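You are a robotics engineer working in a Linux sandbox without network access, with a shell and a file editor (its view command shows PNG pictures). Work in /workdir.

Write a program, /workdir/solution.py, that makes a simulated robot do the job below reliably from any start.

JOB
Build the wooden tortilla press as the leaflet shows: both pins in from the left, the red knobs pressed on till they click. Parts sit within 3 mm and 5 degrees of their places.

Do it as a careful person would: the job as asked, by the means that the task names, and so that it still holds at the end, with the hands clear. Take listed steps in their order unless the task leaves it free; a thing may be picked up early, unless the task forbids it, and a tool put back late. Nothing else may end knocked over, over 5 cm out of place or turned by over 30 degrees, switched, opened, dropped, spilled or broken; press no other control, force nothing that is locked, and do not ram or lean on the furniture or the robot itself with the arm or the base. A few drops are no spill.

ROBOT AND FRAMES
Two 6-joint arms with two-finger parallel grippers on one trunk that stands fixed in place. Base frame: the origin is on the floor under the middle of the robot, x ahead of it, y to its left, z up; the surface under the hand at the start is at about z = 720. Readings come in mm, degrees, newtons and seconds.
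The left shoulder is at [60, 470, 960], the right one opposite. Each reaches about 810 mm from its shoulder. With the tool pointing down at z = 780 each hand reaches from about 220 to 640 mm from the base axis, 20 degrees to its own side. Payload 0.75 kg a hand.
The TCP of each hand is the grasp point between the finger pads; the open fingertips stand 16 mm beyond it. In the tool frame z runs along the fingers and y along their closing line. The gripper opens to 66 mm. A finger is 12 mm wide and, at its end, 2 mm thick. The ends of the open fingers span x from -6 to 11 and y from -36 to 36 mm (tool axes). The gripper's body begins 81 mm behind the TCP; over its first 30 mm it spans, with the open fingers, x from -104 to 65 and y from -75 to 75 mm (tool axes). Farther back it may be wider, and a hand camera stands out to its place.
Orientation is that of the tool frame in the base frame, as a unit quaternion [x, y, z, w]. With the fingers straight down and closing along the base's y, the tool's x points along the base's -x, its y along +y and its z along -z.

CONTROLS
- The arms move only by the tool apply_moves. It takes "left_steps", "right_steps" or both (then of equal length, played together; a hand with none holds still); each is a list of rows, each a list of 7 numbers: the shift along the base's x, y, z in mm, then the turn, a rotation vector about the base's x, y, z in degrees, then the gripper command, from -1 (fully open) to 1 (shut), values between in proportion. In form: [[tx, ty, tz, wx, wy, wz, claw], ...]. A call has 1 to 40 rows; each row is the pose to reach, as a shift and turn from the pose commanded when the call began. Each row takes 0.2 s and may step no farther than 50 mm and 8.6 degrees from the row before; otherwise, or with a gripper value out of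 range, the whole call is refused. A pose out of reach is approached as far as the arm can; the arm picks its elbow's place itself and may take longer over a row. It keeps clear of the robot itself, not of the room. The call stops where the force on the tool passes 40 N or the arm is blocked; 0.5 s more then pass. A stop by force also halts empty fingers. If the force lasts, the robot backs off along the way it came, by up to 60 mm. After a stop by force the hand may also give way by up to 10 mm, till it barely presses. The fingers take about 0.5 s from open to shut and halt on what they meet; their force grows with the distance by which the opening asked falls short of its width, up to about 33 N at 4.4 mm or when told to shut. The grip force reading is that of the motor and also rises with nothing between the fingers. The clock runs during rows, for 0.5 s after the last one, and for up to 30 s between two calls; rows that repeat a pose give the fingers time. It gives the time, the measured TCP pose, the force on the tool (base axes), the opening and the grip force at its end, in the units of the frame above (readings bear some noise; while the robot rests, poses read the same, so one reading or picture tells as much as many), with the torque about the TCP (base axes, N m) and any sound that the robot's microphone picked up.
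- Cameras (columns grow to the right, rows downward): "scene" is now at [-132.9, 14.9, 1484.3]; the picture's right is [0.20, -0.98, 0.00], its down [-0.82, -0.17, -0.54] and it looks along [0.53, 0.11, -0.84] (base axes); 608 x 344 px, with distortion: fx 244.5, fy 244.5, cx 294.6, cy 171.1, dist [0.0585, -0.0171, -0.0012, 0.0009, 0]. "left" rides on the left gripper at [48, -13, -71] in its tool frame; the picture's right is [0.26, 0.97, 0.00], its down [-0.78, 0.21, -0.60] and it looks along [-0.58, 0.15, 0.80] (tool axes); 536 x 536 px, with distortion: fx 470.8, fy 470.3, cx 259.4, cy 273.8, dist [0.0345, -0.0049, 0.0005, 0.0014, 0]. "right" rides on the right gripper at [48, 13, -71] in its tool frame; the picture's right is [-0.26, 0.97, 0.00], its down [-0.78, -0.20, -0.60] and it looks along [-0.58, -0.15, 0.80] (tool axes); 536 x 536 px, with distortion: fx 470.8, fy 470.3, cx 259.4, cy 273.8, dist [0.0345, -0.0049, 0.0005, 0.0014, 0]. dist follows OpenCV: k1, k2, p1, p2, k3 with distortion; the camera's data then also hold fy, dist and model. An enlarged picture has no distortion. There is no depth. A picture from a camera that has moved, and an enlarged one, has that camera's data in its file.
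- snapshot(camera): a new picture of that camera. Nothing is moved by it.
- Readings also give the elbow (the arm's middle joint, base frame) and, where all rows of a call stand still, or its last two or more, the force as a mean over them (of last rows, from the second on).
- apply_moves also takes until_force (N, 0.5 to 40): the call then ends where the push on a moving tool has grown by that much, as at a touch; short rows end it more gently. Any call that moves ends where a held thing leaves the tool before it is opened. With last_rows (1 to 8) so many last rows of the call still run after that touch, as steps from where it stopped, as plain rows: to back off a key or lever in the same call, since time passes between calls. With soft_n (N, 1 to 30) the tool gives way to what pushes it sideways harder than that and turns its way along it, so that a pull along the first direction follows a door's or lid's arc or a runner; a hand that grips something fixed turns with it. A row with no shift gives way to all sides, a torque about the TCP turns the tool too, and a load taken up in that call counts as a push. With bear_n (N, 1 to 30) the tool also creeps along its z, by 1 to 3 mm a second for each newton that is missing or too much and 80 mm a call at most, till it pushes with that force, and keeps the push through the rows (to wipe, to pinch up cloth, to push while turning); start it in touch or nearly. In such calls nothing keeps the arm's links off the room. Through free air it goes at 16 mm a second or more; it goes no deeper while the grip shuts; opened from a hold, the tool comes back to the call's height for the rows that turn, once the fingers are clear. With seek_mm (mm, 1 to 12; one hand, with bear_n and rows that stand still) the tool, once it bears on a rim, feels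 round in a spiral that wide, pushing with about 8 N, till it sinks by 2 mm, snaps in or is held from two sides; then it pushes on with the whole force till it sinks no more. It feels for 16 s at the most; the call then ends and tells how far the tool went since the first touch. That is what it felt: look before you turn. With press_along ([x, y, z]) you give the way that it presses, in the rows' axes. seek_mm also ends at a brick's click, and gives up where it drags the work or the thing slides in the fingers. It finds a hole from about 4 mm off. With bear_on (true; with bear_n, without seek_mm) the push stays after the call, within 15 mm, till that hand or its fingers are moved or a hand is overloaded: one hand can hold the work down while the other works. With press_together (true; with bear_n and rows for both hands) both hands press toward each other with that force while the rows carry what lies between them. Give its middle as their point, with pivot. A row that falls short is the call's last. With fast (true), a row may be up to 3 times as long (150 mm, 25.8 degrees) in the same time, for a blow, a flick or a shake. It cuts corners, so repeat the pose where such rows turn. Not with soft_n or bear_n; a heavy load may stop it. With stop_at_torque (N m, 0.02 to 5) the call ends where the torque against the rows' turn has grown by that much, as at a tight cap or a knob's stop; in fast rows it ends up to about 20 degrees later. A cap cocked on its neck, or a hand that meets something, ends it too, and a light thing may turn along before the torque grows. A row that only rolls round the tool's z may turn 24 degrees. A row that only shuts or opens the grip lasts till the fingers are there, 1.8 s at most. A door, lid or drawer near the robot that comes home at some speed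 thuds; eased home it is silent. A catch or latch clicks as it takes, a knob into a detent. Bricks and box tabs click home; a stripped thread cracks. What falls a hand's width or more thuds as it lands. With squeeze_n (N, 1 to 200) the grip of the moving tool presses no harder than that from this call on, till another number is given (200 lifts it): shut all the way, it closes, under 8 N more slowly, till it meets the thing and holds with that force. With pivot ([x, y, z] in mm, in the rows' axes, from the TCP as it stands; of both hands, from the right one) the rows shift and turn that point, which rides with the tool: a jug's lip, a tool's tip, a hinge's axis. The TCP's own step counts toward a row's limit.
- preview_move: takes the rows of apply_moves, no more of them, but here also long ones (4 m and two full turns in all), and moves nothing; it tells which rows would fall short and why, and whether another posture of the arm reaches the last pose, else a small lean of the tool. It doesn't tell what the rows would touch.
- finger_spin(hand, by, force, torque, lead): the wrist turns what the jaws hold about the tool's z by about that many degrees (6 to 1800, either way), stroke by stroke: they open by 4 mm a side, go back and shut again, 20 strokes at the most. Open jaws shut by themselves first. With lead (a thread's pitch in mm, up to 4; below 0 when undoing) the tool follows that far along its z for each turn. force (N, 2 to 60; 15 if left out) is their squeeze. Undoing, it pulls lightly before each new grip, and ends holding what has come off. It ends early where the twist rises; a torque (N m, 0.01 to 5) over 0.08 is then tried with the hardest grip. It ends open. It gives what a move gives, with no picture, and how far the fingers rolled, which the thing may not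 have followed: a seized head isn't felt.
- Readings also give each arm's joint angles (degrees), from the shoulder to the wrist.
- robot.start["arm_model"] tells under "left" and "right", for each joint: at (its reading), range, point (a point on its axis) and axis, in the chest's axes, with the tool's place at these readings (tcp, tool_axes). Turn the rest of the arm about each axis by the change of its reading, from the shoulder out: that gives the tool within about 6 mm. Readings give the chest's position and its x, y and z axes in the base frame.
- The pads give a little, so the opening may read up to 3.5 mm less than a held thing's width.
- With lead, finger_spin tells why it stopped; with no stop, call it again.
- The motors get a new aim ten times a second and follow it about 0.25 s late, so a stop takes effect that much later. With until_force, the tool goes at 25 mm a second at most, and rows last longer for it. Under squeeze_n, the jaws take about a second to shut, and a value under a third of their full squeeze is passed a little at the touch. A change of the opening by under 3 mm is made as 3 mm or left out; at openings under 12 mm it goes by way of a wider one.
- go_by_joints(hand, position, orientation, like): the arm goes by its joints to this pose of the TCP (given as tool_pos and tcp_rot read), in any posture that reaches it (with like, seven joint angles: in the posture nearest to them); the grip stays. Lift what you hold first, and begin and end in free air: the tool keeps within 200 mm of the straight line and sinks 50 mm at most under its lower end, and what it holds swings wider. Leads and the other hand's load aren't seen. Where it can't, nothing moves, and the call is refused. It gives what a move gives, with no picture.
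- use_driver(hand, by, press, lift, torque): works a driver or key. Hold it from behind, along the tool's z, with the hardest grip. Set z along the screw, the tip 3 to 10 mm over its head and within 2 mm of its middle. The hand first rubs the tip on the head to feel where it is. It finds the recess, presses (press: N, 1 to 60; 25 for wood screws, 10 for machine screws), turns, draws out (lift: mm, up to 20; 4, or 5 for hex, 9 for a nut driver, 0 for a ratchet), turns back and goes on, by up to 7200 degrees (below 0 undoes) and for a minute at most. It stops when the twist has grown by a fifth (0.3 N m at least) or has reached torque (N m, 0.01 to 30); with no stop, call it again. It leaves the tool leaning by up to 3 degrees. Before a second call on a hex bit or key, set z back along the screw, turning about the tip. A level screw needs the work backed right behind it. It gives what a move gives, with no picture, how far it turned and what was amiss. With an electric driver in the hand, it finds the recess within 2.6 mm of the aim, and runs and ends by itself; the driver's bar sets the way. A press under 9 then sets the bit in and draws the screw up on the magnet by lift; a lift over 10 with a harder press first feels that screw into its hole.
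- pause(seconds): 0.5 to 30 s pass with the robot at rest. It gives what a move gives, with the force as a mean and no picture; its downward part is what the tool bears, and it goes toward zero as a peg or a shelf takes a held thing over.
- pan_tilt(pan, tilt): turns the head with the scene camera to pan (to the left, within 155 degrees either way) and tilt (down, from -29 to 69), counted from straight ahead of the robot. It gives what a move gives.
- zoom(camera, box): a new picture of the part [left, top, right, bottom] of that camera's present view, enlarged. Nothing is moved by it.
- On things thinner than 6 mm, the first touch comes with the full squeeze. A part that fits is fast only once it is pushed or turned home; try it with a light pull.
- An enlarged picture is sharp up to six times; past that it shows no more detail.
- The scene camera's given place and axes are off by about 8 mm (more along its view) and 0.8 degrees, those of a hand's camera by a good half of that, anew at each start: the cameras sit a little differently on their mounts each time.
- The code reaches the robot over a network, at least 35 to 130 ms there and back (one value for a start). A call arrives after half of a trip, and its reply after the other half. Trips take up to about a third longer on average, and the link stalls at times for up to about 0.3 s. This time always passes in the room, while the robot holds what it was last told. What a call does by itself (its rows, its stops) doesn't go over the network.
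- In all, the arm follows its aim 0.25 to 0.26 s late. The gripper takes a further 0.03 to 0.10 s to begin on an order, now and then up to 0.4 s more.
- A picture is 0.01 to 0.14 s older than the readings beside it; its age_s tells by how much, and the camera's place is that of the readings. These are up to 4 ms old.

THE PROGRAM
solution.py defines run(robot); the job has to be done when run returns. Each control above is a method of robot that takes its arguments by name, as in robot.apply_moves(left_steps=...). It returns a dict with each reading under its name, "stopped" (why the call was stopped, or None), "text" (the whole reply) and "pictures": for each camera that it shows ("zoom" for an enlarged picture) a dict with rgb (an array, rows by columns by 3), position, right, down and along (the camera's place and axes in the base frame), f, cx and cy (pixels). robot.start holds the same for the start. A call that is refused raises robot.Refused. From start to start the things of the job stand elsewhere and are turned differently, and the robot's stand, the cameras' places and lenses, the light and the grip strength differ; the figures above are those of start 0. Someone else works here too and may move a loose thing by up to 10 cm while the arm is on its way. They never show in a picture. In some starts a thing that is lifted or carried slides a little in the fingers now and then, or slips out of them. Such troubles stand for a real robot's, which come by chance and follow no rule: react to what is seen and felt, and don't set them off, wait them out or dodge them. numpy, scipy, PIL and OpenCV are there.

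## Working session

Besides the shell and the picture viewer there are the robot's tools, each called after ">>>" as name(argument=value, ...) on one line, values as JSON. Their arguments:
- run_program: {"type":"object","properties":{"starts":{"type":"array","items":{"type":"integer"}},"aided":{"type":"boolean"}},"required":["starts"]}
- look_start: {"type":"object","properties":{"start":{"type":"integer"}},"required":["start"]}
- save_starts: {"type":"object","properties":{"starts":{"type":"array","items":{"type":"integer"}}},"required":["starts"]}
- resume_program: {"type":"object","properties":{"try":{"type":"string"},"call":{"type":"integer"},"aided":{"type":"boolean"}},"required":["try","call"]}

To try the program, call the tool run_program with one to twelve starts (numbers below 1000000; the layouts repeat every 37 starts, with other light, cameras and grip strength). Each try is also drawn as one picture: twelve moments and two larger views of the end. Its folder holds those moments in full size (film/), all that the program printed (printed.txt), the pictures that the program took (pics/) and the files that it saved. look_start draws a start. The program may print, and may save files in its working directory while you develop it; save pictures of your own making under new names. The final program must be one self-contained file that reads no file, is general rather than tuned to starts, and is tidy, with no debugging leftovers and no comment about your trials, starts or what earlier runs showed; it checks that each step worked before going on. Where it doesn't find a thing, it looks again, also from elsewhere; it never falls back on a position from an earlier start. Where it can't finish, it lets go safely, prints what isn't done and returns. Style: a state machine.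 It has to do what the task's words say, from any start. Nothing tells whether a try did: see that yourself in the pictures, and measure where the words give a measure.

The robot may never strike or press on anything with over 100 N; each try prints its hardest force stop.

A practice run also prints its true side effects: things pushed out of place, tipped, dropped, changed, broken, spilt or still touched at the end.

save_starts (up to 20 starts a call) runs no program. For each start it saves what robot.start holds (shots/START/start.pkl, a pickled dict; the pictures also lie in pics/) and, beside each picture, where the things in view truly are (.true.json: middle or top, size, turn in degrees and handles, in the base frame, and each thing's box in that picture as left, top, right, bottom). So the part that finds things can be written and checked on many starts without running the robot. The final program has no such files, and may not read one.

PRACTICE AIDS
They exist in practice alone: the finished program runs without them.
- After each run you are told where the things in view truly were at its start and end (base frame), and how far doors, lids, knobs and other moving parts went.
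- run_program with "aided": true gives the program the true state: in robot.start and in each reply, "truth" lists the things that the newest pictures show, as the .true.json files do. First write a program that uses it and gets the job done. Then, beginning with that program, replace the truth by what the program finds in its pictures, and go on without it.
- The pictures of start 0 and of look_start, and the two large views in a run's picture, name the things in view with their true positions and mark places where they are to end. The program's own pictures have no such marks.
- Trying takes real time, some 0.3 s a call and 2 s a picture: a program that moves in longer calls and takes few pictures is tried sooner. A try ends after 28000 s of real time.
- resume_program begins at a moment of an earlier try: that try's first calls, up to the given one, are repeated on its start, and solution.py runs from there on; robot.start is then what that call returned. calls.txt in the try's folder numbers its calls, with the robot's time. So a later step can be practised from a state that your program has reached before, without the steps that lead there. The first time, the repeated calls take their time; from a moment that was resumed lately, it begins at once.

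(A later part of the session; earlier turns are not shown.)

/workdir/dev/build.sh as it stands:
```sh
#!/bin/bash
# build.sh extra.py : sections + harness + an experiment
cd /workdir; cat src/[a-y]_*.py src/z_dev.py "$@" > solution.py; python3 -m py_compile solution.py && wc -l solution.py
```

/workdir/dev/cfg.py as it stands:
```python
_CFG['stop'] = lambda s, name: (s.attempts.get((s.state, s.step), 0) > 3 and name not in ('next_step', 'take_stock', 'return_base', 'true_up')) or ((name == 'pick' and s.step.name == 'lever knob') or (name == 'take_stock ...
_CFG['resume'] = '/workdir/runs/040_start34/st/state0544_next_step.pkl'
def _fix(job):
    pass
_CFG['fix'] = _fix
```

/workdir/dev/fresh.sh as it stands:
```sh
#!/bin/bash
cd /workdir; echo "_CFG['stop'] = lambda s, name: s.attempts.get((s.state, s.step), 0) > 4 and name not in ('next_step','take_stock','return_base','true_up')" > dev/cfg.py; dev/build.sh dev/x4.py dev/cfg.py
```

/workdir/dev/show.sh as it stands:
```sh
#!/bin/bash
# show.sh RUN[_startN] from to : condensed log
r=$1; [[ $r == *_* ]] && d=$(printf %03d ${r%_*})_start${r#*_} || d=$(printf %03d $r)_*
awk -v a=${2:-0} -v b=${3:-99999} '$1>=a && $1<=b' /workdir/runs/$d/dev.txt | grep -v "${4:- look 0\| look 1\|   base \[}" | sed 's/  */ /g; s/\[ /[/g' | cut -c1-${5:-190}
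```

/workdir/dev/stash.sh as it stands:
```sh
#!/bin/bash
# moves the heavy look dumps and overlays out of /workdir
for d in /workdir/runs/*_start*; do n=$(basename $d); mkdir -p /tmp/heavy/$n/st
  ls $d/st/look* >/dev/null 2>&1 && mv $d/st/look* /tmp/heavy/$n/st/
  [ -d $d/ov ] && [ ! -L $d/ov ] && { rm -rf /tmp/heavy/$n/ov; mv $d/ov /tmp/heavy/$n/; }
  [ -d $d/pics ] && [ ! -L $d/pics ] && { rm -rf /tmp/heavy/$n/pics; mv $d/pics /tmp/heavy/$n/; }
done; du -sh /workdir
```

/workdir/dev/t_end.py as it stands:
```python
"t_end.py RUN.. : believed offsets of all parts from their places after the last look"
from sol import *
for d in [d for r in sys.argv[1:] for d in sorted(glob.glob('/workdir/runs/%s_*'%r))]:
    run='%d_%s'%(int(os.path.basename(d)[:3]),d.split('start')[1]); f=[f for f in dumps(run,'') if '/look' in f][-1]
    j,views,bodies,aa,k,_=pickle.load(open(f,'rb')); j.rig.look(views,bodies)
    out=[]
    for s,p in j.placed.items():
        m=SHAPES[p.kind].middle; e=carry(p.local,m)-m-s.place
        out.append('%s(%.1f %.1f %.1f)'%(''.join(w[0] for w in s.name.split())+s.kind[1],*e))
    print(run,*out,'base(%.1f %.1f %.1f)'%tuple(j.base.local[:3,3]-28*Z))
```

```bash
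cd /workdir; dev/stash.sh >/dev/null; dev/show.sh 42_34 556 700 "   base \[\| look 0\|settle" 170 | head -70
```

```text
 556 906 grip r 0 -> 23.1
 557 908 ===== mate lever 1 cpu 38
 559 908 watch True nose [-111.4 -2.7 -34.5] ang 22.2 sd [3.6 0.6 5.8 0.7 2.2 0.4] F [0.9 -0.4 -10.5] gap 23.1
 560 912 ===== set_aside lever 1 cpu 39
 561 921 travel r [344.5 -297.9 769.6] miss 7.3 1.1 q [31. 18. 125. 1. 36. -59.]
 564 923 watch False nose [66.2 -434. -69.9] ang 89.7 sd [0.6 0.5 1. 0.2 0.4 0.2] F [0.6 0.8 4.8] gap 23.1
 568 927 watch True nose [67.8 -432.2 -79. ] ang 90.8 sd [0.5 0.3 0.8 0.2 0.3 0.1] F [-8.7 -4.5 5. ] gap 23.1
 570 932 press 2 calls r miss [-3. -1.6 -3. ] F [1.8 1. 14.7]
 571 933 grip r 32 -> 32.2
 574 935 released [-31.7 -329.6 -25.8] [4. 4. 90.5]
 574 935 ===== next_step lever 1 cpu 45
 574 935 placed pressure bar [-11.3 -0.7 45.9] [-1.3 -0.1 0.7] misfit [0.3 1.2 1.5]
 574 935 ===== pick lever 2 cpu 45
 574 935 plan lever [344.7 -367.9 731.3] right cost 1.3+1.5 z [0.03, -0.0, -1.0] open 38 tip [0. 0. 3.5]
 575 955 travel r [346.4 -368. 763.6] miss 2.5 0.7 q [19. 15. 133. -2. 30. 111.]
 582 963 grip r 0 -> 23.7
 583 965 ===== mate lever 2 cpu 56
 585 965 watch True nose [72.2 -429.4 -50.3] ang 90.8 sd [0.7 0.4 0.9 0.2 0.5 0.2] F [-2.5 -0.6 -10.7] gap 23.4
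 587 980 travel r [359.3 -40.1 875.3] miss 3.3 0.6 q [57. 35. 71. -6. 72. -120.]
 590 981 watch True nose [-0.5 -0.2 56.8] ang 0.4 sd [0.4 0.3 0.5 0.6 0.3 0.2] F [-7.5 -12.5 -1.8] gap 23.4
 594 985 watch True nose [-0.1 0.2 37.5] ang 0.7 sd [0.3 0.2 0.4 0.5 0.3 0.2] F [-0.6 0.4 0.8] gap 23.4
 601 995 watch True nose [-0.2 -1.1 36.9] ang 17.7 sd [0.3 0.2 0.3 0.4 0.3 0.1] F [12. 13.6 -3.6] gap 23.4
 612 1012 press 1 calls r miss [-0. 1.1 2.4] F [-10.4 -17.1 -1.1]
 614 1012 watch True nose [-0.2 -0.6 15.6] ang 0.3 sd [0.4 0.3 0.4 0.4 0.3 0.2] F [-10.4 -17.1 -1.1] gap 23.4
 617 1016 press 1 calls r miss [0.8 1. 0.1] F [-3.6 -6. 2.6]
 618 1018 press 1 calls r miss [1.6 1.8 0.9] F [-4.5 -7.4 3.5]
 619 1019 press 1 calls r miss [1.2 0.6 3. ] F [11.6 19.2 -3.2]
 621 1019 watch True nose [-1.6 -0.9 1.8] ang 0.4 sd [0.3 0.2 0.4 0.4 0.3 0.2] F [11.6 19.2 -3.2] gap 23.4
 625 1025 press 1 calls r miss [0.7 1.2 -0.7] F [-8.6 -14.7 4.1]
 627 1025 watch True nose [-0.1 -0.4 -0.8] ang 1.3 sd [0.4 0.3 0.5 0.4 0.3 0.2] F [-8.6 -14.7 4.1] gap 23.4
 628 1029 grip r 38 -> 38.5
 633 1032 released [0.6 0.3 64.9] [0. -0. 0.2]
 633 1032 ===== next_step lever 2 cpu 68
 633 1032 placed lever [0.6 0.3 64.9] [0. -0. 0.2] misfit [-0.1 0.7 0.2]
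 633 1032 ===== mate lever pin 1 cpu 68
 634 1041 travel r [327.1 -469.6 979.7] miss 5.8 1.7 q [-0. -17. 120. 0. 75. 0.]
 636 1041 watch True nose [174.5 563.4 114.4] ang 90.1 sd [1. 0.6 1.1 0.8 0.3 0.4] F [0.2 0.2 -1.1] gap 20.8
 637 1051 travel r [267.1 -88.5 866.3] miss 2.5 0.2 q [38. 19. 126. 87. 51. -16.]
 645 1057 press 1 calls r miss [-0.1 -1.1 0.9] F [-7.3 -7.3 5.4]
 646 1063 travel l [268.4 134.7 815.5] miss 5.5 0.7 q [49. 17. 118. 31. 39. -70.]
 649 1064 watch True nose [1.3 124.9 -0.8] ang 0.3 sd [0.2 0.3 0.5 0.3 0.7 0.2] F [-2.3 2.7 3.2] gap 20.8
 654 1069 watch True nose [-0.1 103.1 0.1] ang 0.4 sd [0.2 0.3 0.5 0.3 0.7 0.1] F [5.4 -4.8 1.5] gap 20.8
 661 1080 press 1 calls l miss [-0.8 0.1 0. ] F [-7.2 11. 2.5]
 662 1081 press 1 calls l miss [-2.4 0.1 -0. ] F [-6.7 10.1 1.8]
 664 1084 press 2 calls l miss [-3.4 -4.2 2.3] F [-5.2 17.6 -7. ]
 666 1084 watch True nose [3.7 84.7 1.6] ang 2.8 sd [0.3 0.3 0.5 0.3 0.7 0.2] F [-5.2 17.6 -7. ] gap 20.8
 668 1088 press 1 calls l miss [-1.1 2.1 0.2] F [-3.8 8.9 3. ]
 670 1088 watch True nose [1.8 78.1 0.6] ang 0.4 sd [0.3 0.3 0.6 0.4 0.7 0.2] F [-3.8 8.9 3. ] gap 20.8
 671 1092 press 1 calls l miss [-1.4 1. 0.5] F [-7.8 12.5 2.7]
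 672 1093 press 1 calls l miss [-1.6 0.9 0.2] F [-6.5 10.6 1.7]
 673 1095 press 1 calls l miss [-0.4 1.1 0.7] F [-7.6 12.3 2.1]
 675 1095 watch True nose [-0.1 51.7 -1.5] ang 0.2 sd [0.3 0.3 0.8 0.4 0.8 0.2] F [-7.6 12.3 2.1] gap 20.8
 676 1098 press 1 calls l miss [-0.1 0.8 0.8] F [-3.3 7.8 3.2]
 677 1099 press 1 calls l miss [0. 0.1 0.4] F [-8.9 14.1 0.6]
 678 1101 press 1 calls l miss [-0.5 1.9 0.6] F [-7.5 15.8 1.6]
 679 1102 press 1 calls l miss [0.1 0.7 -0.3] F [-7.4 15.3 4.7]
 681 1102 watch True nose [0.1 18. 0.9] ang 1.5 sd [0.5 0.3 1. 0.5 0.8 0.3] F [-7.4 15.3 4.7] gap 20.8
 682 1105 press 1 calls l miss [-1.1 0.7 1.3] F [-8.7 17.5 1.6]
 686 1110 press 4 calls l miss [-0.6 -0.5 0.1] F [-8.5 21.9 -2.1]
 688 1110 watch True nose [-0.5 0.3 1.2] ang 1.6 sd [0.6 0.3 1.4 0.7 0.8 0.3] F [-8.5 21.9 -2.1] gap 20.8
 689 1112 grip l 36 -> 35.9
 692 1114 released [-99.7 43.3 64.4] [-0.2 -0. 0.2]
 693 1118 ===== next_step lever pin 2 cpu 86
 693 1118 placed lever pin [-99.7 43.3 64.4] [-0.2 -0. 0.2] misfit [0.8 0.6 0.2]
 693 1118 ===== pick lever knob 1 cpu 86
 693 1118 stopped by request
```

```bash
cd /workdir; rm -rf dev/src_043; cp -r src dev/src_043; dev/fresh.sh; tail -1 solution.py
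```

```text
2896 solution.py
_CFG['stop'] = lambda s, name: s.attempts.get((s.state, s.step), 0) > 4 and name not in ('next_step','take_stock','return_base','true_up')
```

>>> run_program(starts=[35,71,72,58,59,60,61,63,64,65,66,54])

```text
start 35: the program ran to its end; ended at 1653 s after 993 calls; force stops 0; side effects: none; picture: runs/043_start35/film.png
truly, at the start (base frame, mm): hinge block middle [737.0, 285.0, 736.0], turned 97.0 degrees; hinge block middle [569.0, 255.0, 758.0], turned -90.0 degrees; lever post middle [501.0, 255.0, 776.0], turned -90.0 degrees; lever post middle [435.0, 255.0, 776.0], turned -90.0 degrees; press lid middle [536.0, -370.0, 753.0], turned -90.0 degrees; pressure bar middle [548.0, 398.0, 735.0], turned 175.0 degrees; press lever middle [536.0, -235.0, 741.0], turned -90.0 degrees; steel pin middle [575.0, 144.0, 745.0], turned -151.0 degrees; steel pin middle [495.0, 144.0, 745.0], turned -178.0 degrees; red knob middle [575.0, -175.0, 743.0], turned -90.0 degrees; red knob middle [495.0, -175.0, 743.0], turned -91.0 degrees; press base middle [535.0, -40.0, 743.0], turned -90.0 degrees; tortilla press board middle [535.0, -40.0, 733.0], turned -90.0 degrees
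truly, at the end (base frame, mm): hinge block middle [638.0, -8.0, 772.0], turned 90.0 degrees; hinge block middle [638.0, -71.0, 772.0], turned -90.0 degrees; lever post middle [438.0, -12.0, 790.0], turned -90.0 degrees; lever post middle [438.0, -68.0, 790.0], turned -90.0 degrees; press lid middle [552.0, -40.0, 781.0], turned -90.0 degrees; pressure bar middle [527.0, -40.0, 802.0], turned -90.0 degrees; press lever middle [538.0, -39.0, 821.0], turned -90.0 degrees; steel pin middle [438.0, -37.0, 820.0], turned 180.0 degrees; steel pin middle [637.0, -37.0, 784.0], turned 0.0 degrees; red knob middle [437.0, -92.0, 820.0], turned 180.0 degrees; red knob middle [637.0, -92.0, 784.0], turned 0.0 degrees; yellow t-shirt middle [535.0, -582.0, 758.0], its own corners (two of the hem, then the upper outer ends) [[537.0, -655.0, 721.0], [527.0, -594.0, 721.0], [621.0, -527.0, 721.0], [455.0, -636.0, 721.0]], the middle of its top edge [537.0, -502.0, 732.0], 18% lying open
The tortilla press is built.

start 71: the program ran to its end; ended at 1271 s after 774 calls; force stops 0; side effects: none; picture: runs/043_start71/film.png
truly, at the start (base frame, mm): hinge block middle [584.0, 371.0, 758.0], turned -14.0 degrees; hinge block middle [569.0, 255.0, 758.0], turned -90.0 degrees; lever post middle [501.0, 255.0, 776.0], turned -90.0 degrees; lever post middle [435.0, 255.0, 776.0], turned -90.0 degrees; press lid middle [535.0, -370.0, 753.0], turned -90.0 degrees; pressure bar middle [479.0, 383.0, 736.0], turned 46.0 degrees; press lever middle [536.0, -235.0, 741.0], turned -90.0 degrees; steel pin middle [575.0, 144.0, 745.0], turned -2.0 degrees; steel pin middle [495.0, 144.0, 745.0], turned -2.0 degrees; red knob middle [575.0, -176.0, 743.0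], turned -94.0 degrees; red knob middle [495.0, -176.0, 743.0], turned -93.0 degrees; press base middle [535.0, -40.0, 743.0], turned -90.0 degrees; tortilla press board middle [535.0, -40.0, 733.0], turned -90.0 degrees
truly, at the end (base frame, mm): hinge block middle [638.0, -8.0, 772.0], turned -90.0 degrees; hinge block middle [638.0, -71.0, 772.0], turned -90.0 degrees; lever post middle [439.0, -68.0, 790.0], turned -90.0 degrees; lever post middle [438.0, -13.0, 790.0], turned -90.0 degrees; press lid middle [553.0, -41.0, 781.0], turned -89.0 degrees; pressure bar middle [527.0, -42.0, 802.0], turned 91.0 degrees; press lever middle [540.0, -41.0, 821.0], turned -90.0 degrees; steel pin middle [439.0, -38.0, 820.0], turned -180.0 degrees; steel pin middle [637.0, -37.0, 784.0], turned 0.0 degrees; red knob middle [439.0, -93.0, 820.0], turned -180.0 degrees; red knob middle [638.0, -93.0, 784.0], turned -180.0 degrees; yellow t-shirt middle [535.0, -582.0, 758.0], its own corners (two of the hem, then the upper outer ends) [[537.0, -655.0, 721.0], [527.0, -594.0, 721.0], [621.0, -527.0, 721.0], [455.0, -636.0, 721.0]], the middle of its top edge [537.0, -502.0, 732.0], 18% lying open
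The tortilla press is built.

start 72: the program ran to its end; ended at 1558 s after 938 calls; force stops 1, the hardest at 40 N; side effects: none; picture: runs/043_start72/film.png
truly, at the start (base frame, mm): hinge block middle [738.0, 285.0, 736.0], turned 97.0 degrees; hinge block middle [569.0, 255.0, 758.0], turned -90.0 degrees; lever post middle [501.0, 255.0, 776.0], turned -90.0 degrees; lever post middle [435.0, 255.0, 776.0], turned -90.0 degrees; press lid middle [535.0, -370.0, 753.0], turned -90.0 degrees; pressure bar middle [548.0, 398.0, 735.0], turned 175.0 degrees; press lever middle [536.0, -235.0, 741.0], turned -90.0 degrees; steel pin middle [575.0, 144.0, 745.0], turned -151.0 degrees; steel pin middle [495.0, 144.0, 745.0], turned -178.0 degrees; red knob middle [575.0, -176.0, 743.0], turned -90.0 degrees; red knob middle [495.0, -175.0, 743.0], turned -91.0 degrees; press base middle [535.0, -40.0, 743.0], turned -90.0 degrees; tortilla press board middle [535.0, -40.0, 733.0], turned -90.0 degrees
truly, at the end (base frame, mm): hinge block middle [639.0, -8.0, 772.0], turned 90.0 degrees; hinge block middle [639.0, -71.0, 772.0], turned -90.0 degrees; lever post middle [439.0, -67.0, 790.0], turned -90.0 degrees; lever post middle [439.0, -13.0, 790.0], turned -90.0 degrees; press lid middle [553.0, -39.0, 781.0], turned -90.0 degrees; pressure bar middle [528.0, -39.0, 802.0], turned -90.0 degrees; press lever middle [539.0, -39.0, 821.0], turned -89.0 degrees; steel pin middle [438.0, -37.0, 820.0], turned -180.0 degrees; steel pin middle [638.0, -36.0, 784.0], turned 0.0 degrees; red knob middle [439.0, -93.0, 820.0], turned 2.0 degrees; red knob middle [638.0, -92.0, 784.0], turned 0.0 degrees; yellow t-shirt middle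 [535.0, -582.0, 758.0], its own corners (two of the hem, then the upper outer ends) [[537.0, -655.0, 721.0], [527.0, -594.0, 721.0], [621.0, -527.0, 721.0], [455.0, -636.0, 721.0]], the middle of its top edge [537.0, -502.0, 732.0], 18% lying open
mate (left hinge block): the block is not to be seen in the hand
mate (hinge pin): the pin is not to be seen in the hand
true_up (lever knob): the left fingers cannot get at the lid
The tortilla press is built.

start 58: the program ran to its end; ended at 281 s after 160 calls; force stops 0; side effects: prensa hinge is still touched; picture: runs/043_start58/film.png
truly, at the start (base frame, mm): hinge block middle [678.0, 350.0, 758.0], turned -40.0 degrees; hinge block middle [486.0, 246.0, 758.0], turned -154.0 degrees; lever post middle [551.0, 305.0, 776.0], turned -90.0 degrees; lever post middle [485.0, 305.0, 776.0], turned -90.0 degrees; press lid middle [585.0, -320.0, 753.0], turned -90.0 degrees; pressure bar middle [639.0, 448.0, 735.0], turned 62.0 degrees; press lever middle [586.0, -185.0, 741.0], turned -90.0 degrees; steel pin middle [625.0, 194.0, 745.0], turned -1.0 degrees; steel pin middle [545.0, 194.0, 745.0], turned -1.0 degrees; red knob middle [625.0, -126.0, 743.0], turned -91.0 degrees; red knob middle [545.0, -126.0, 743.0], turned -90.0 degrees; press base middle [585.0, 10.0, 743.0], turned -90.0 degrees; tortilla press board middle [585.0, 10.0, 733.0], turned -90.0 degrees
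truly, at the end (base frame, mm): hinge block middle [485.0, -24.0, 783.0], turned -89.0 degrees; hinge block middle [339.0, 468.0, 982.0], turned -90.0 degrees; lever post middle [551.0, 305.0, 776.0], turned -90.0 degrees; lever post middle [485.0, 305.0, 776.0], turned -90.0 degrees; press lid middle [585.0, -320.0, 753.0], turned -90.0 degrees; pressure bar middle [639.0, 448.0, 734.0], turned 62.0 degrees; press lever middle [586.0, -185.0, 741.0], turned -90.0 degrees; steel pin middle [625.0, 194.0, 745.0], turned 0.0 degrees; steel pin middle [545.0, 194.0, 745.0], turned 0.0 degrees; red knob middle [625.0, -126.0, 743.0], turned -90.0 degrees; red knob middle [545.0, -126.0, 743.0], turned -90.0 degrees; yellow t-shirt middle [585.0, -532.0, 758.0], its own corners (two of the hem, then the upper outer ends) [[587.0, -605.0, 721.0], [577.0, -544.0, 721.0], [671.0, -477.0, 721.0], [505.0, -586.0, 721.0]], the middle of its top edge [587.0, -452.0, 732.0], 18% lying open
mate (left hinge block): the block has shifted in the fingers
mate (left hinge block): the block has shifted in the fingers

start 59: the program ran to its end; ended at 1716 s after 1024 calls; force stops 0; side effects: none; picture: runs/043_start59/film.png
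truly, at the start (base frame, mm): hinge block middle [697.0, 262.0, 758.0], turned 10.0 degrees; hinge block middle [582.0, 249.0, 758.0], turned 171.0 degrees; lever post middle [551.0, 305.0, 776.0], turned -90.0 degrees; lever post middle [488.0, 271.0, 776.0], turned -112.0 degrees; press lid middle [585.0, -320.0, 753.0], turned -90.0 degrees; pressure bar middle [510.0, 405.0, 736.0], turned 135.0 degrees; press lever middle [586.0, -185.0, 741.0], turned -90.0 degrees; steel pin middle [625.0, 194.0, 745.0], turned -2.0 degrees; steel pin middle [545.0, 194.0, 745.0], turned -2.0 degrees; red knob middle [625.0, -126.0, 743.0], turned -94.0 degrees; red knob middle [545.0, -126.0, 743.0], turned -93.0 degrees; press base middle [585.0, 10.0, 743.0], turned -90.0 degrees; tortilla press board middle [585.0, 10.0, 733.0], turned -90.0 degrees
truly, at the end (base frame, mm): hinge block middle [687.0, -22.0, 772.0], turned -90.0 degrees; hinge block middle [687.0, 41.0, 772.0], turned 90.0 degrees; lever post middle [487.0, 37.0, 790.0], turned -90.0 degrees; lever post middle [487.0, -18.0, 790.0], turned -90.0 degrees; press lid middle [602.0, 9.0, 781.0], turned -90.0 degrees; pressure bar middle [576.0, 9.0, 802.0], turned 90.0 degrees; press lever middle [589.0, 9.0, 821.0], turned -90.0 degrees; steel pin middle [488.0, 12.0, 820.0], turned 180.0 degrees; steel pin middle [686.0, 12.0, 784.0], turned -180.0 degrees; red knob middle [487.0, -43.0, 820.0], turned 180.0 degrees; red knob middle [686.0, -43.0, 784.0], turned 180.0 degrees; yellow t-shirt middle [585.0, -532.0, 758.0], its own corners (two of the hem, then the upper outer ends) [[587.0, -605.0, 721.0], [577.0, -544.0, 721.0], [671.0, -477.0, 721.0], [505.0, -586.0, 721.0]], the middle of its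 top edge [587.0, -452.0, 732.0], 18% lying open
mate (hinge pin): the pin is not to be seen in the hand
The tortilla press is built.

start 60: the program ran to its end; ended at 1185 s after 730 calls; force stops 1, the hardest at 40 N; side effects: none; picture: runs/043_start60/film.png
truly, at the start (base frame, mm): hinge block middle [647.0, 325.0, 758.0], turned 37.0 degrees; hinge block middle [569.0, 255.0, 758.0], turned -90.0 degrees; lever post middle [501.0, 255.0, 776.0], turned -90.0 degrees; lever post middle [435.0, 255.0, 776.0], turned -90.0 degrees; press lid middle [536.0, -370.0, 753.0], turned -90.0 degrees; pressure bar middle [496.0, 374.0, 736.0], turned 142.0 degrees; press lever middle [536.0, -235.0, 741.0], turned -90.0 degrees; steel pin middle [575.0, 144.0, 745.0], turned -2.0 degrees; steel pin middle [495.0, 144.0, 745.0], turned -2.0 degrees; red knob middle [575.0, -175.0, 743.0], turned -94.0 degrees; red knob middle [495.0, -175.0, 743.0], turned -93.0 degrees; press base middle [535.0, -40.0, 743.0], turned -90.0 degrees; tortilla press board middle [535.0, -40.0, 733.0], turned -90.0 degrees
truly, at the end (base frame, mm): hinge block middle [637.0, -9.0, 772.0], turned -90.0 degrees; hinge block middle [637.0, -72.0, 772.0], turned -90.0 degrees; lever post middle [437.0, -68.0, 790.0], turned -91.0 degrees; lever post middle [437.0, -13.0, 790.0], turned -90.0 degrees; press lid middle [552.0, -40.0, 781.0], turned -90.0 degrees; pressure bar middle [527.0, -40.0, 802.0], turned 90.0 degrees; press lever middle [537.0, -41.0, 821.0], turned -90.0 degrees; steel pin middle [437.0, -38.0, 820.0], turned 179.0 degrees; steel pin middle [637.0, -37.0, 784.0], turned 0.0 degrees; red knob middle [436.0, -93.0, 820.0],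 turned 179.0 degrees; red knob middle [637.0, -93.0, 784.0], turned 1.0 degrees; yellow t-shirt middle [535.0, -582.0, 758.0], its own corners (two of the hem, then the upper outer ends) [[537.0, -655.0, 721.0], [527.0, -594.0, 721.0], [621.0, -527.0, 721.0], [455.0, -636.0, 721.0]], the middle of its top edge [537.0, -502.0, 732.0], 18% lying open
The tortilla press is built.

start 61: the program ran to its end; ended at 1561 s after 952 calls; force stops 1, the hardest at 40 N; side effects: none; picture: runs/043_start61/film.png
truly, at the start (base frame, mm): hinge block middle [709.0, 337.0, 736.0], turned -78.0 degrees; hinge block middle [569.0, 255.0, 758.0], turned -90.0 degrees; lever post middle [501.0, 255.0, 776.0], turned -90.0 degrees; lever post middle [435.0, 255.0, 776.0], turned -90.0 degrees; press lid middle [535.0, -370.0, 753.0], turned -90.0 degrees; pressure bar middle [434.0, 330.0, 736.0], turned -116.0 degrees; press lever middle [536.0, -235.0, 741.0], turned -90.0 degrees; steel pin middle [575.0, 144.0, 745.0], turned -2.0 degrees; steel pin middle [495.0, 144.0, 745.0], turned -2.0 degrees; red knob middle [575.0, -176.0, 743.0], turned -91.0 degrees; red knob middle [495.0, -175.0, 743.0], turned -90.0 degrees; press base middle [535.0, -40.0, 743.0], turned -90.0 degrees; tortilla press board middle [535.0, -40.0, 733.0], turned -90.0 degrees
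truly, at the end (base frame, mm): hinge block middle [638.0, -10.0, 772.0], turned -90.0 degrees; hinge block middle [638.0, -73.0, 772.0], turned -90.0 degrees; lever post middle [439.0, -69.0, 790.0], turned -90.0 degrees; lever post middle [439.0, -14.0, 790.0], turned -90.0 degrees; press lid middle [553.0, -43.0, 781.0], turned -90.0 degrees; pressure bar middle [528.0, -43.0, 802.0], turned 90.0 degrees; press lever middle [540.0, -43.0, 821.0], turned -91.0 degrees; steel pin middle [439.0, -39.0, 820.0], turned -180.0 degrees; steel pin middle [638.0, -39.0, 784.0], turned 180.0 degrees; red knob middle [439.0, -94.0, 820.0], turned -180.0 degrees; red knob middle [638.0, -94.0, 784.0], turned 0.0 degrees; yellow t-shirt middle [535.0, -582.0, 758.0], its own corners (two of the hem, then the upper outer ends) [[537.0, -655.0, 721.0], [527.0, -594.0, 721.0], [621.0, -527.0, 721.0], [455.0, -636.0, 721.0]], the middle of its top edge [537.0, -502.0, 732.0], 18% lying open
mate (hinge knob): the push on the knob was stopped
The tortilla press is built.

start 63: the program ran to its end; ended at 1836 s after 1095 calls; force stops 0; side effects: none; picture: runs/043_start63/film.png
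truly, at the start (base frame, mm): hinge block middle [616.0, 425.0, 758.0], turned 70.0 degrees; hinge block middle [619.0, 305.0, 758.0], turned -90.0 degrees; lever post middle [493.0, 248.0, 776.0], turned -98.0 degrees; lever post middle [485.0, 305.0, 776.0], turned -90.0 degrees; press lid middle [585.0, -320.0, 753.0], turned -90.0 degrees; pressure bar middle [510.0, 425.0, 736.0], turned -100.0 degrees; press lever middle [586.0, -185.0, 741.0], turned -90.0 degrees; steel pin middle [625.0, 194.0, 745.0], turned -2.0 degrees; steel pin middle [545.0, 194.0, 745.0], turned -2.0 degrees; red knob middle [625.0, -126.0, 743.0], turned -94.0 degrees; red knob middle [545.0, -126.0, 743.0], turned -93.0 degrees; yellow t-shirt middle [585.0, -532.0, 758.0], its own corners (two of the hem, then the upper outer ends) [[587.0, -605.0, 721.0], [577.0, -544.0, 721.0], [671.0, -477.0, 721.0], [505.0, -586.0, 721.0]], the middle of its top edge [587.0, -452.0, 732.0], 18% lying open; press base middle [585.0, 10.0, 743.0], turned -90.0 degrees; tortilla press board middle [585.0, 10.0, 733.0], turned -90.0 degrees
truly, at the end (base frame, mm): hinge block middle [687.0, -21.0, 772.0], turned -90.0 degrees; hinge block middle [687.0, 42.0, 772.0], turned -90.0 degrees; lever post middle [487.0, 38.0, 790.0], turned -91.0 degrees; lever post middle [487.0, -17.0, 790.0], turned -90.0 degrees; press lid middle [601.0, 11.0, 781.0], turned -90.0 degrees; pressure bar middle [576.0, 11.0, 802.0], turned -90.0 degrees; press lever middle [588.0, 10.0, 821.0], turned -91.0 degrees; steel pin middle [487.0, 14.0, 820.0], turned 179.0 degrees; steel pin middle [686.0, 13.0, 784.0], turned 0.0 degrees; red knob middle [486.0, -42.0, 820.0], turned 179.0 degrees; red knob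 middle [686.0, -42.0, 784.0], turned 0.0 degrees; yellow t-shirt middle [585.0, -532.0, 758.0], its own corners (two of the hem, then the upper outer ends) [[587.0, -605.0, 721.0], [577.0, -544.0, 721.0], [671.0, -477.0, 721.0], [505.0, -586.0, 721.0]], the middle of its top edge [587.0, -452.0, 732.0], 18% lying open
mate (pressure bar): the left hand met something on its way
mate (pressure bar): the bar has slipped from the fingers
The tortilla press is built.

start 64: the program ran to its end; ended at 1723 s after 952 calls; force stops 0; side effects: none; picture: runs/043_start64/film.png
truly, at the start (base frame, mm): hinge block middle [719.0, 281.0, 736.0], turned 63.0 degrees; hinge block middle [569.0, 255.0, 758.0], turned -90.0 degrees; lever post middle [501.0, 255.0, 776.0], turned -90.0 degrees; lever post middle [446.0, 217.0, 776.0], turned 17.0 degrees; press lid middle [535.0, -370.0, 753.0], turned -90.0 degrees; pressure bar middle [443.0, 394.0, 735.0], turned -155.0 degrees; press lever middle [536.0, -235.0, 741.0], turned -90.0 degrees; steel pin middle [575.0, 144.0, 745.0], turned -1.0 degrees; steel pin middle [495.0, 144.0, 745.0], turned -1.0 degrees; red knob middle [575.0, -176.0, 743.0], turned -91.0 degrees; red knob middle [495.0, -175.0, 743.0], turned -90.0 degrees; press base middle [535.0, -40.0, 743.0], turned -90.0 degrees; tortilla press board middle [535.0, -40.0, 733.0], turned -90.0 degrees
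truly, at the end (base frame, mm): hinge block middle [638.0, -8.0, 772.0], turned 90.0 degrees; hinge block middle [638.0, -71.0, 772.0], turned -90.0 degrees; lever post middle [438.0, -13.0, 790.0], turned -90.0 degrees; lever post middle [439.0, -67.0, 790.0], turned -90.0 degrees; press lid middle [553.0, -39.0, 781.0], turned -90.0 degrees; pressure bar middle [528.0, -39.0, 802.0], turned 91.0 degrees; press lever middle [539.0, -41.0, 821.0], turned -90.0 degrees; steel pin middle [438.0, -37.0, 820.0], turned -180.0 degrees; steel pin middle [637.0, -37.0, 784.0], turned -180.0 degrees; red knob middle [439.0, -93.0, 820.0], turned -180.0 degrees; red knob middle [638.0, -92.0, 784.0], turned 0.0 degrees; yellow t-shirt middle [535.0, -582.0, 758.0], its own corners (two of the hem, then the upper outer ends) [[537.0, -655.0, 721.0], [527.0, -594.0, 721.0], [621.0, -527.0, 721.0], [455.0, -636.0, 721.0]], the middle of its top edge [537.0, -502.0, 732.0], 18% lying open
The tortilla press is built.

start 65: the program ran to its end; ended at 1329 s after 832 calls; force stops 0; side effects: none; picture: runs/043_start65/film.png
truly, at the start (base frame, mm): hinge block middle [685.0, 337.0, 749.0], turned 24.0 degrees; hinge block middle [569.0, 255.0, 758.0], turned -90.0 degrees; lever post middle [501.0, 255.0, 776.0], turned -90.0 degrees; lever post middle [439.0, 221.0, 776.0], turned 39.0 degrees; press lid middle [535.0, -370.0, 753.0], turned -90.0 degrees; pressure bar middle [602.0, 323.0, 736.0], turned 57.0 degrees; press lever middle [536.0, -235.0, 741.0], turned -90.0 degrees; steel pin middle [575.0, 144.0, 745.0], turned -2.0 degrees; steel pin middle [495.0, 144.0, 745.0], turned -2.0 degrees; red knob middle [575.0, -176.0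, 743.0], turned -94.0 degrees; red knob middle [495.0, -176.0, 743.0], turned -93.0 degrees; press base middle [535.0, -40.0, 743.0], turned -90.0 degrees; tortilla press board middle [535.0, -40.0, 733.0], turned -90.0 degrees
truly, at the end (base frame, mm): hinge block middle [637.0, -9.0, 772.0], turned -90.0 degrees; hinge block middle [637.0, -73.0, 772.0], turned -90.0 degrees; lever post middle [437.0, -69.0, 790.0], turned -90.0 degrees; lever post middle [437.0, -14.0, 790.0], turned -90.0 degrees; press lid middle [552.0, -41.0, 781.0], turned -90.0 degrees; pressure bar middle [527.0, -41.0, 802.0], turned 90.0 degrees; press lever middle [537.0, -42.0, 821.0], turned -91.0 degrees; steel pin middle [437.0, -39.0, 820.0], turned -180.0 degrees; steel pin middle [637.0, -38.0, 784.0], turned 0.0 degrees; red knob middle [437.0, -94.0, 820.0], turned -180.0 degrees; red knob middle [637.0, -93.0, 784.0], turned -180.0 degrees; yellow t-shirt middle [535.0, -582.0, 758.0], its own corners (two of the hem, then the upper outer ends) [[537.0, -655.0, 721.0], [527.0, -594.0, 721.0], [621.0, -527.0, 721.0], [455.0, -636.0, 721.0]], the middle of its top edge [537.0, -502.0, 732.0], 18% lying open
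mate (hinge pin): the pin does not go in
The tortilla press is built.

start 66: the program ran to its end; ended at 1385 s after 849 calls; force stops 0; side effects: none; picture: runs/043_start66/film.png
truly, at the start (base frame, mm): hinge block middle [682.0, 386.0, 749.0], turned 176.0 degrees; hinge block middle [569.0, 255.0, 758.0], turned -90.0 degrees; lever post middle [501.0, 255.0, 776.0], turned -90.0 degrees; lever post middle [450.0, 217.0, 776.0], turned 140.0 degrees; press lid middle [536.0, -370.0, 753.0], turned -90.0 degrees; pressure bar middle [518.0, 382.0, 736.0], turned 80.0 degrees; press lever middle [536.0, -235.0, 741.0], turned -90.0 degrees; steel pin middle [575.0, 144.0, 745.0], turned -2.0 degrees; steel pin middle [495.0, 144.0, 745.0], turned -2.0 degrees; red knob middle [575.0, -175.0, 743.0], turned -94.0 degrees; red knob middle [495.0, -175.0, 743.0], turned -93.0 degrees; press base middle [535.0, -40.0, 743.0], turned -90.0 degrees; tortilla press board middle [535.0, -40.0, 733.0], turned -90.0 degrees
truly, at the end (base frame, mm): hinge block middle [638.0, -9.0, 772.0], turned 90.0 degrees; hinge block middle [638.0, -72.0, 772.0], turned -90.0 degrees; lever post middle [438.0, -68.0, 790.0], turned -90.0 degrees; lever post middle [438.0, -14.0, 790.0], turned 90.0 degrees; press lid middle [552.0, -42.0, 781.0], turned -89.0 degrees; pressure bar middle [527.0, -43.0, 802.0], turned 91.0 degrees; press lever middle [537.0, -42.0, 821.0], turned -91.0 degrees; steel pin middle [437.0, -38.0, 820.0], turned 180.0 degrees; steel pin middle [637.0, -38.0, 784.0], turned 0.0 degrees; red knob middle [437.0, -94.0, 820.0], turned 180.0 degrees; red knob middle [637.0, -94.0, 784.0], turned 0.0 degrees; yellow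 t-shirt middle [535.0, -582.0, 758.0], its own corners (two of the hem, then the upper outer ends) [[537.0, -655.0, 721.0], [527.0, -594.0, 721.0], [621.0, -527.0, 721.0], [455.0, -636.0, 721.0]], the middle of its top edge [537.0, -502.0, 732.0], 18% lying open
mate (lid): the left hand met something on its way
mate (lid): the lid has slipped from the fingers
The tortilla press is built.

start 54: the program ran to its end; ended at 1641 s after 983 calls; force stops 0; side effects: none; picture: runs/043_start54/film.png
truly, at the start (base frame, mm): hinge block middle [677.0, 370.0, 758.0], turned 67.0 degrees; hinge block middle [619.0, 305.0, 758.0], turned -90.0 degrees; lever post middle [500.0, 236.0, 776.0], turned 75.0 degrees; lever post middle [485.0, 305.0, 776.0], turned -90.0 degrees; press lid middle [585.0, -320.0, 753.0], turned -90.0 degrees; pressure bar middle [508.0, 428.0, 736.0], turned 106.0 degrees; press lever middle [586.0, -185.0, 741.0], turned -90.0 degrees; steel pin middle [625.0, 194.0, 745.0], turned -2.0 degrees; steel pin middle [545.0, 194.0, 745.0], turned -2.0 degrees; red knob middle [625.0, -126.0, 743.0], turned -94.0 degrees; red knob middle [545.0, -126.0, 743.0], turned -93.0 degrees; press base middle [585.0, 10.0, 743.0], turned -90.0 degrees; tortilla press board middle [585.0, 10.0, 733.0], turned -90.0 degrees
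truly, at the end (base frame, mm): hinge block middle [688.0, 42.0, 772.0], turned 90.0 degrees; hinge block middle [688.0, -21.0, 772.0], turned -90.0 degrees; lever post middle [488.0, 38.0, 790.0], turned 90.0 degrees; lever post middle [488.0, -17.0, 790.0], turned -90.0 degrees; press lid middle [602.0, 10.0, 781.0], turned -90.0 degrees; pressure bar middle [577.0, 10.0, 802.0], turned 90.0 degrees; press lever middle [588.0, 13.0, 821.0], turned -89.0 degrees; steel pin middle [487.0, 14.0, 820.0], turned -180.0 degrees; steel pin middle [687.0, 14.0, 784.0], turned -180.0 degrees; red knob middle [487.0, -42.0, 820.0], turned -180.0 degrees; red knob middle [687.0, -42.0, 784.0], turned -180.0 degrees; yellow t-shirt middle [585.0, -532.0, 758.0], its own corners (two of the hem, then the upper outer ends) [[587.0, -605.0, 721.0], [577.0, -544.0, 721.0], [671.0, -477.0, 721.0], [505.0, -586.0, 721.0]], the middle of its top edge [587.0, -452.0, 732.0], 18% lying open
The tortilla press is built.
```

```bash
cd /workdir; dev/stash.sh; diff -rq src dev/src_043; cd dev; python3 t_end.py 043 2>&1 | cut -c1-200 | tail -30
```

```text
1.1G	/workdir
43_35 rhbl(-0.2 0.1 -0.0) lhbl(-0.1 -0.6 -0.0) rlpo(0.3 -0.2 0.0) llpo(0.3 0.1 0.0) li(-1.4 -0.7 -0.0) hpi(-0.7 1.6 -0.6) hkn(-100.0 -42.6 -28.3) pba(-1.0 -0.5 0.0) le(-0.4 0.7 -0.0) lpi(-0.0 1.1 -0.6
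43_54 rhbl(-0.2 -0.2 -0.0) lhbl(-0.2 -0.4 -0.0) rlpo(0.3 -0.2 0.0) llpo(0.3 0.3 0.0) li(-1.3 -0.7 0.0) hpi(-0.7 0.9 -0.6) hkn(-100.1 -42.4 -28.3) pba(-1.4 -1.8 -0.0) le(-0.9 1.7 -0.0) lpi(-0.3 2.0 -0.
43_58 rhbl(0.3 -0.2 0.1) base(-198.6 -2.8 1.9)
43_59 rhbl(-0.2 0.1 -0.0) lhbl(-0.1 -0.1 -0.0) rlpo(0.2 -0.5 0.0) llpo(0.2 0.1 0.0) li(-1.3 -0.4 -0.0) hpi(-0.7 1.3 -0.7) hkn(-100.1 -42.3 -28.3) pba(-0.4 -0.8 -0.0) le(0.2 -1.0 0.0) lpi(0.1 1.8 -0.5)
43_60 rhbl(-0.1 0.0 -0.0) lhbl(-0.2 0.0 -0.0) rlpo(0.4 0.1 0.0) llpo(0.2 0.2 0.0) li(-0.7 0.5 0.0) hpi(-0.3 2.0 -0.4) hkn(-100.1 -42.9 -28.3) pba(-0.2 1.7 -0.0) le(-0.8 -0.7 -0.0) lpi(0.1 1.3 -0.5) lk
43_61 rhbl(-0.3 0.3 -0.0) lhbl(-0.1 -0.2 -0.0) rlpo(0.5 0.1 0.0) llpo(0.4 0.1 0.0) li(-1.1 -1.3 -0.0) hpi(-0.7 1.9 -0.6) hkn(-100.1 -42.9 -28.3) pba(-0.9 -1.4 -0.0) le(-0.1 -1.5 -0.0) lpi(0.2 1.7 -0.5
43_63 rhbl(-0.2 0.1 -0.0) lhbl(-0.2 0.1 -0.0) rlpo(0.4 0.2 0.0) llpo(0.3 0.3 0.0) li(-1.5 0.2 0.0) hpi(-0.8 1.2 -0.7) hkn(-100.1 -42.5 -28.4) pba(-0.7 0.0 -0.0) le(0.3 -1.1 0.0) lpi(0.3 1.8 -0.5) lkn(
43_64 rhbl(-0.0 -0.1 -0.0) lhbl(-0.2 -0.2 -0.0) rlpo(0.3 0.0 0.0) llpo(0.3 -0.6 0.0) li(-1.3 0.2 -0.0) hpi(-0.7 1.7 -0.6) hkn(-100.1 -42.7 -28.3) pba(-0.9 1.6 -0.0) le(-0.2 -0.4 0.0) lpi(0.1 1.8 -0.5)
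43_65 rhbl(-0.1 -0.2 -0.0) lhbl(-0.1 -0.4 -0.0) rlpo(0.2 -0.1 0.0) llpo(0.2 -0.1 0.0) li(-0.9 -0.3 0.0) hpi(-0.6 1.5 -0.7) hkn(-100.1 -42.4 -28.3) pba(-0.8 1.0 -0.0) le(-1.1 -1.0 -0.0) lpi(-0.5 1.5 -0
43_66 rhbl(-0.4 0.2 -0.0) lhbl(-0.4 -0.4 -0.0) rlpo(0.4 0.0 0.0) llpo(0.3 -0.6 0.0) li(-1.2 -1.0 0.0) hpi(-0.6 1.7 -0.5) hkn(-100.0 -42.4 -28.2) pba(-1.0 -1.7 -0.0) le(-1.3 -1.0 -0.0) lpi(-0.4 1.8 -0.
43_71 rhbl(-0.2 -0.1 -0.0) lhbl(-0.1 -0.2 -0.0) rlpo(0.7 0.0 0.0) llpo(0.4 -0.4 0.0) li(-1.0 -1.5 -0.0) hpi(-0.6 1.8 -0.6) hkn(-100.1 -42.7 -28.3) pba(-1.2 -1.1 -0.0) le(0.3 -0.5 0.0) lpi(0.3 1.7 -0.5
43_72 rhbl(-0.2 0.2 -0.0) lhbl(-0.1 -0.0 -0.0) rlpo(0.2 0.2 0.0) llpo(0.3 -0.5 0.0) li(-1.2 0.5 -0.0) hpi(-0.6 2.1 -0.5) hkn(-100.1 -42.6 -28.3) pba(-0.7 2.1 -0.0) le(-1.0 1.1 -0.0) lpi(-0.3 1.9 -0.6)
```

```bash
cd /workdir; dev/show.sh 43_58 85 200 "   base \[" 200 | head -90
```

```text
 85 158 look 0085_013 board 0.92 base 0.97 lid 0.94 lever 0.85 knob 0.93 knob 0.91 block 0.92 block 0.98 pin 0.81 pin 0.78 finger 0.86 finger 0.99 | l 0.1/0.2 r 0.1/0.0 cpu 0.6
 85 158 released [100.2 -31.9 0.3] [0.1 -0.3 -0.1]
 85 158 ===== next_step right hinge block 2 cpu 51
 85 158 placed right hinge block [100.2 -31.9 0.3] [0.1 -0.3 -0.1] misfit [0.3 0.5 0.3]
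 85 158 ===== pick left hinge block 1 cpu 51
 85 158 plan block [477.1 246.7 757.1] left cost 0.2+0.5 z [-0.11, 0.23, -0.97] open 36 tip [-2.8 0. 17.4]
 86 173 travel l [478.1 239. 796.5] miss 4.8 0.6 q [33. 45. 69. -9. 76. -29.]
 88 173 look 0088_014 board 0.92 base 0.96 post 0.95 post 0.91 block 0.69 block 0.93 bar 0.97 pin 0.85 pin 0.55 finger 0.81 finger 0.89 | l 0.6/0.2 r 0.2/0.0 cpu 0.5
 90 177 settle l 2 calls miss [1.6 -0.9 -0.3] ang 0.5 F [6.9 -4.3 2.4]
 92 180 settle l 1 calls miss [-0.6 0.5 0. ] ang 0.5 F [4. -2.4 5.2]
 93 182 grip l 0 -> 21.4
 94 184 ===== mate left hinge block 1 cpu 62
 96 184 look 0096_015 board 0.91 base 1.00 post 0.81 post 0.97 block 1.00 block 0.85 bar 0.97 pin 0.91 pin 0.68 finger 0.47 finger 0.89 | l 0.5/0.2 r 0.1/0.0 cpu 0.6
 96 184 watch True nose [1.1 206.9 16.1] ang 64.8 sd [0.5 0.3 0.5 0.3 0.4 0.3] F [-1.6 0.1 -9.4] gap 21.4
 97 191 travel l [475.3 39.1 820. ] miss 1.5 0.2 q [52. 48. 60. -18. 57. -121.]
 97 191 settle l 0 calls miss [-0.7 1.2 0.9] ang 0.2 F [3.3 -3.6 5.5]
 99 191 look 0099_016 board 0.89 base 0.87 lid 0.97 lever 0.93 knob 0.81 knob 0.89 post 0.67 block 0.76 block 0.77 pin 0.89 finger 0.55 finger 0.87 | l 0.5/0.1 r 0.1/0.0 cpu 0.6
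 99 191 watch True nose [0.9 -1.2 34.5] ang 0.1 sd [0.4 0.4 0.3 0.4 0.4 0.4] F [3.3 -3.6 5.5] gap 21.4
 103 198 settle l 4 calls miss [0. 1.1 -1.7] ang 0.9 F [-8.4 9.9 -2.5]
 105 198 look 0105_017 board 0.90 base 0.86 lid 0.99 lever 0.90 knob 0.89 knob 0.81 post 0.81 block 0.72 block 0.81 pin 0.92 finger 0.60 finger 0.87 | l 0.3/0.1 r 0.1/0.0 cpu 0.5
 105 198 watch True nose [0.4 -1.1 19.4] ang 0.9 sd [0.3 0.3 0.2 0.3 0.3 0.3] F [-8.4 9.9 -2.5] gap 21.4
 107 202 settle l 2 calls miss [0.5 0.4 -0.6] ang 0.4 F [-0.3 0.8 -8.6]
 108 203 press 1 calls l miss [0.6 0.4 1.1] F [-15.4 18.8 2.8]
 110 206 press 2 calls l miss [0.4 -0.6 4.3] F [2.5 -4.6 5.6]
 112 206 look 0112_018 board 0.95 base 0.97 lid 1.00 lever 0.93 knob 0.85 knob 0.90 post 0.83 block 0.89 block 0.71 finger 0.54 finger 0.88 | l 0.4/0.1 r 0.0/0.0 cpu 0.7
 112 206 watch True nose [-0.4 0.6 4.1] ang 1.0 sd [0.4 0.3 0.3 0.4 0.4 0.3] F [2.5 -4.6 5.6] gap 21.4
 113 209 press 1 calls l miss [0.5 -0.6 0.2] F [-16.9 20.4 5.1]
 115 209 look 0115_019 board 0.94 base 0.96 lid 1.00 lever 0.93 knob 0.85 knob 0.90 post 0.76 block 0.88 block 0.67 finger 0.54 finger 0.87 | l 0.1/0.0 r 0.0/0.0 cpu 0.6
 115 209 watch False nose [-17.8 -0.2 -2.6] ang 17.5 sd [2.5 0.6 0.4 0.6 2.6 0.5] F [-16.9 20.4 5.1] gap 21.4
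 115 209 TROUBLE the block has shifted in the fingers
 116 213 ===== take_stock left hinge block 1 cpu 69
 117 222 travel l [328. 468.7 982.7] miss 8.8 2.0 q [1. -17. 119. -0. 73. 0.]
 118 222 look 0118_020 board 0.95 | l 0.0/0.0 r 0.0/0.0 cpu 0.2
 119 222 look 0119_021 board 0.96 base 1.00 lid 0.95 lever 0.87 knob 0.89 post 0.96 block 1.00 pin 0.90 | l 0.0/0.0 r 0.0/0.0 cpu 0.2
 119 222 ===== next_step left hinge block 1 cpu 70
 119 222 placed right hinge block [100.5 -31.7 0.2] [-0.4 -0.5 -0.4] misfit [0.2 0.6 0.8]
 119 222 ===== mate left hinge block 2 cpu 70
 121 222 look 0121_022 board 0.95 post 0.91 post 0.96 block 0.67 bar 0.96 finger 0.46 finger 0.89 | l 2.2/0.4 r 0.8/0.1 cpu 0.6
 121 222 watch False nose [-111. 432.6 208.5] ang 11.7 sd [0.8 0.6 1. 0.3 0.4 0.3] F [11.9 -1. 1.1] gap 21.4
 122 232 travel l [473.8 45.1 818.1] miss 9.3 1.0 q [52. 47. 62. -18. 57. -120.]
 123 234 settle l 1 calls miss [1.4 0.6 3.4] ang 0.6 F [4.4 -5.6 -4.8]
 125 234 look 0125_023 board 0.92 base 0.96 lid 0.97 lever 0.91 knob 0.81 knob 0.91 post 0.59 block 0.89 block 0.75 pin 0.86 finger 0.57 finger 0.90 | l 0.3/0.2 r 0.0/0.0 cpu 0.6
 125 234 watch False nose [-15.8 0. 34.7] ang 15.6 sd [2.4 0.7 0.4 0.6 2.6 0.5] F [4.4 -5.6 -4.8] gap 21.4
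 126 237 ===== mate left hinge block 3 cpu 73
 128 237 look 0128_024 board 0.92 base 0.93 lid 0.93 lever 0.92 knob 0.90 knob 0.87 post 0.69 block 0.91 block 0.85 pin 0.90 finger 0.58 finger 0.89 | l 0.1/0.1 r 0.0/0.0 cpu 0.6
 128 237 watch True nose [-14.2 0.5 36.6] ang 15.1 sd [2.1 0.6 0.3 0.6 2.2 0.4] F [3.4 -3.5 -6.1] gap 21.4
 129 241 travel l [478.5 42.2 822.7] miss 6.2 0.8 q [56. 44. 73. -40. 46. -100.]
 130 242 settle l 1 calls miss [-1.6 -1.8 -1.5] ang 1.0 F [2.8 -4.7 -7.1]
 132 242 look 0132_025 board 0.94 base 0.98 lid 0.96 lever 0.90 knob 0.89 knob 0.89 post 0.70 block 0.96 block 0.70 finger 0.47 finger 0.94 | l 1.3/0.2 r 0.3/0.0 cpu 0.5
 132 242 watch False nose [18.4 2.7 45.5] ang 16.3 sd [0.4 0.4 0.3 0.4 0.4 0.4] F [2.8 -4.7 -7.1] gap 21.4
 133 245 ===== mate left hinge block 4 cpu 77
 135 245 look 0135_026 board 0.94 base 0.97 lid 0.98 lever 0.91 knob 0.82 knob 0.86 post 0.86 block 0.93 block 0.86 finger 0.45 finger 0.96 | l 0.5/0.1 r 0.0/0.0 cpu 0.6
 135 245 watch True nose [11.3 3. 39.4] ang 15.7 sd [0.3 0.3 0.3 0.3 0.4 0.3] F [0.8 0.6 2.4] gap 21.4
 136 248 travel l [474.2 39.1 821.5] miss 0.6 0.3 q [52. 47. 61. -18. 57. -121.]
 136 248 settle l 0 calls miss [0.1 0.7 -0.4] ang 0.3 F [-14.5 18.9 0.2]
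 138 248 look 0138_027 board 0.93 base 0.95 lid 0.98 lever 0.90 knob 0.90 knob 0.87 post 0.78 block 0.87 block 0.88 pin 0.91 finger 0.55 finger 0.92 | l 0.3/0.0 r 0.0/0.0 cpu 0.7
 138 248 watch True nose [-0. -0.8 36.5] ang 0.2 sd [0.4 0.4 0.3 0.4 0.4 0.4] F [-14.5 18.9 0.2] gap 21.4
 140 251 settle l 2 calls miss [0.4 -0.1 0.6] ang 0.4 F [0.7 -0.5 4.7]
 142 251 look 0142_028 board 0.93 base 0.95 lid 0.98 lever 0.91 knob 0.87 knob 0.82 post 0.78 block 0.82 block 0.80 pin 0.91 finger 0.59 finger 0.87 | l 0.2/0.1 r 0.0/0.0 cpu 0.4
 142 251 watch True nose [-0.2 0.4 17.3] ang 0.3 sd [0.3 0.3 0.2 0.3 0.3 0.3] F [0.7 -0.5 4.7] gap 21.4
 151 264 settle l 9 calls miss [-0.7 -0.5 0.3] ang 0.6 F [-0.6 0.4 -8. ]
 152 265 press 1 calls l miss [0.8 -1. 0.8] F [-4.5 6.7 3.9]
 154 268 press 2 calls l miss [-0. -0.2 0.9] F [2.5 -3.3 5.1]
 156 268 look 0156_029 board 0.93 base 0.94 lid 0.96 lever 0.92 knob 0.84 knob 0.87 post 0.79 block 0.84 block 0.71 finger 0.55 finger 0.89 | l 0.0/0.1 r 0.0/0.0 cpu 0.6
 156 268 watch False nose [-16.1 0.3 5.1] ang 15.9 sd [2.4 0.6 0.4 0.6 2.6 0.5] F [2.5 -3.3 5.1] gap 21.2
 156 268 TROUBLE the block has shifted in the fingers
 157 272 ===== take_stock left hinge block 2 cpu 81
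 158 280 travel l [328.1 469.5 984.4] miss 10.6 2.0 q [1. -17. 119. -1. 73. 0.]
 159 280 look 0159_030 board 0.95 | l 0.0/0.0 r 0.0/0.0 cpu 0.2
 160 280 look 0160_031 board 0.96 base 1.00 lid 0.95 lever 0.93 knob 0.91 post 0.95 block 0.99 pin 0.88 | l 0.0/0.0 r 0.0/0.0 cpu 0.4
 160 280 ===== next_step left hinge block 2 cpu 82
 160 280 placed right hinge block [100.4 -31.7 0.1] [-0.2 -0.5 0. ] misfit [0.1 0.6 0.5]
 160 280 ===== mate left hinge block 5 cpu 82
 160 280 stopped by request
```

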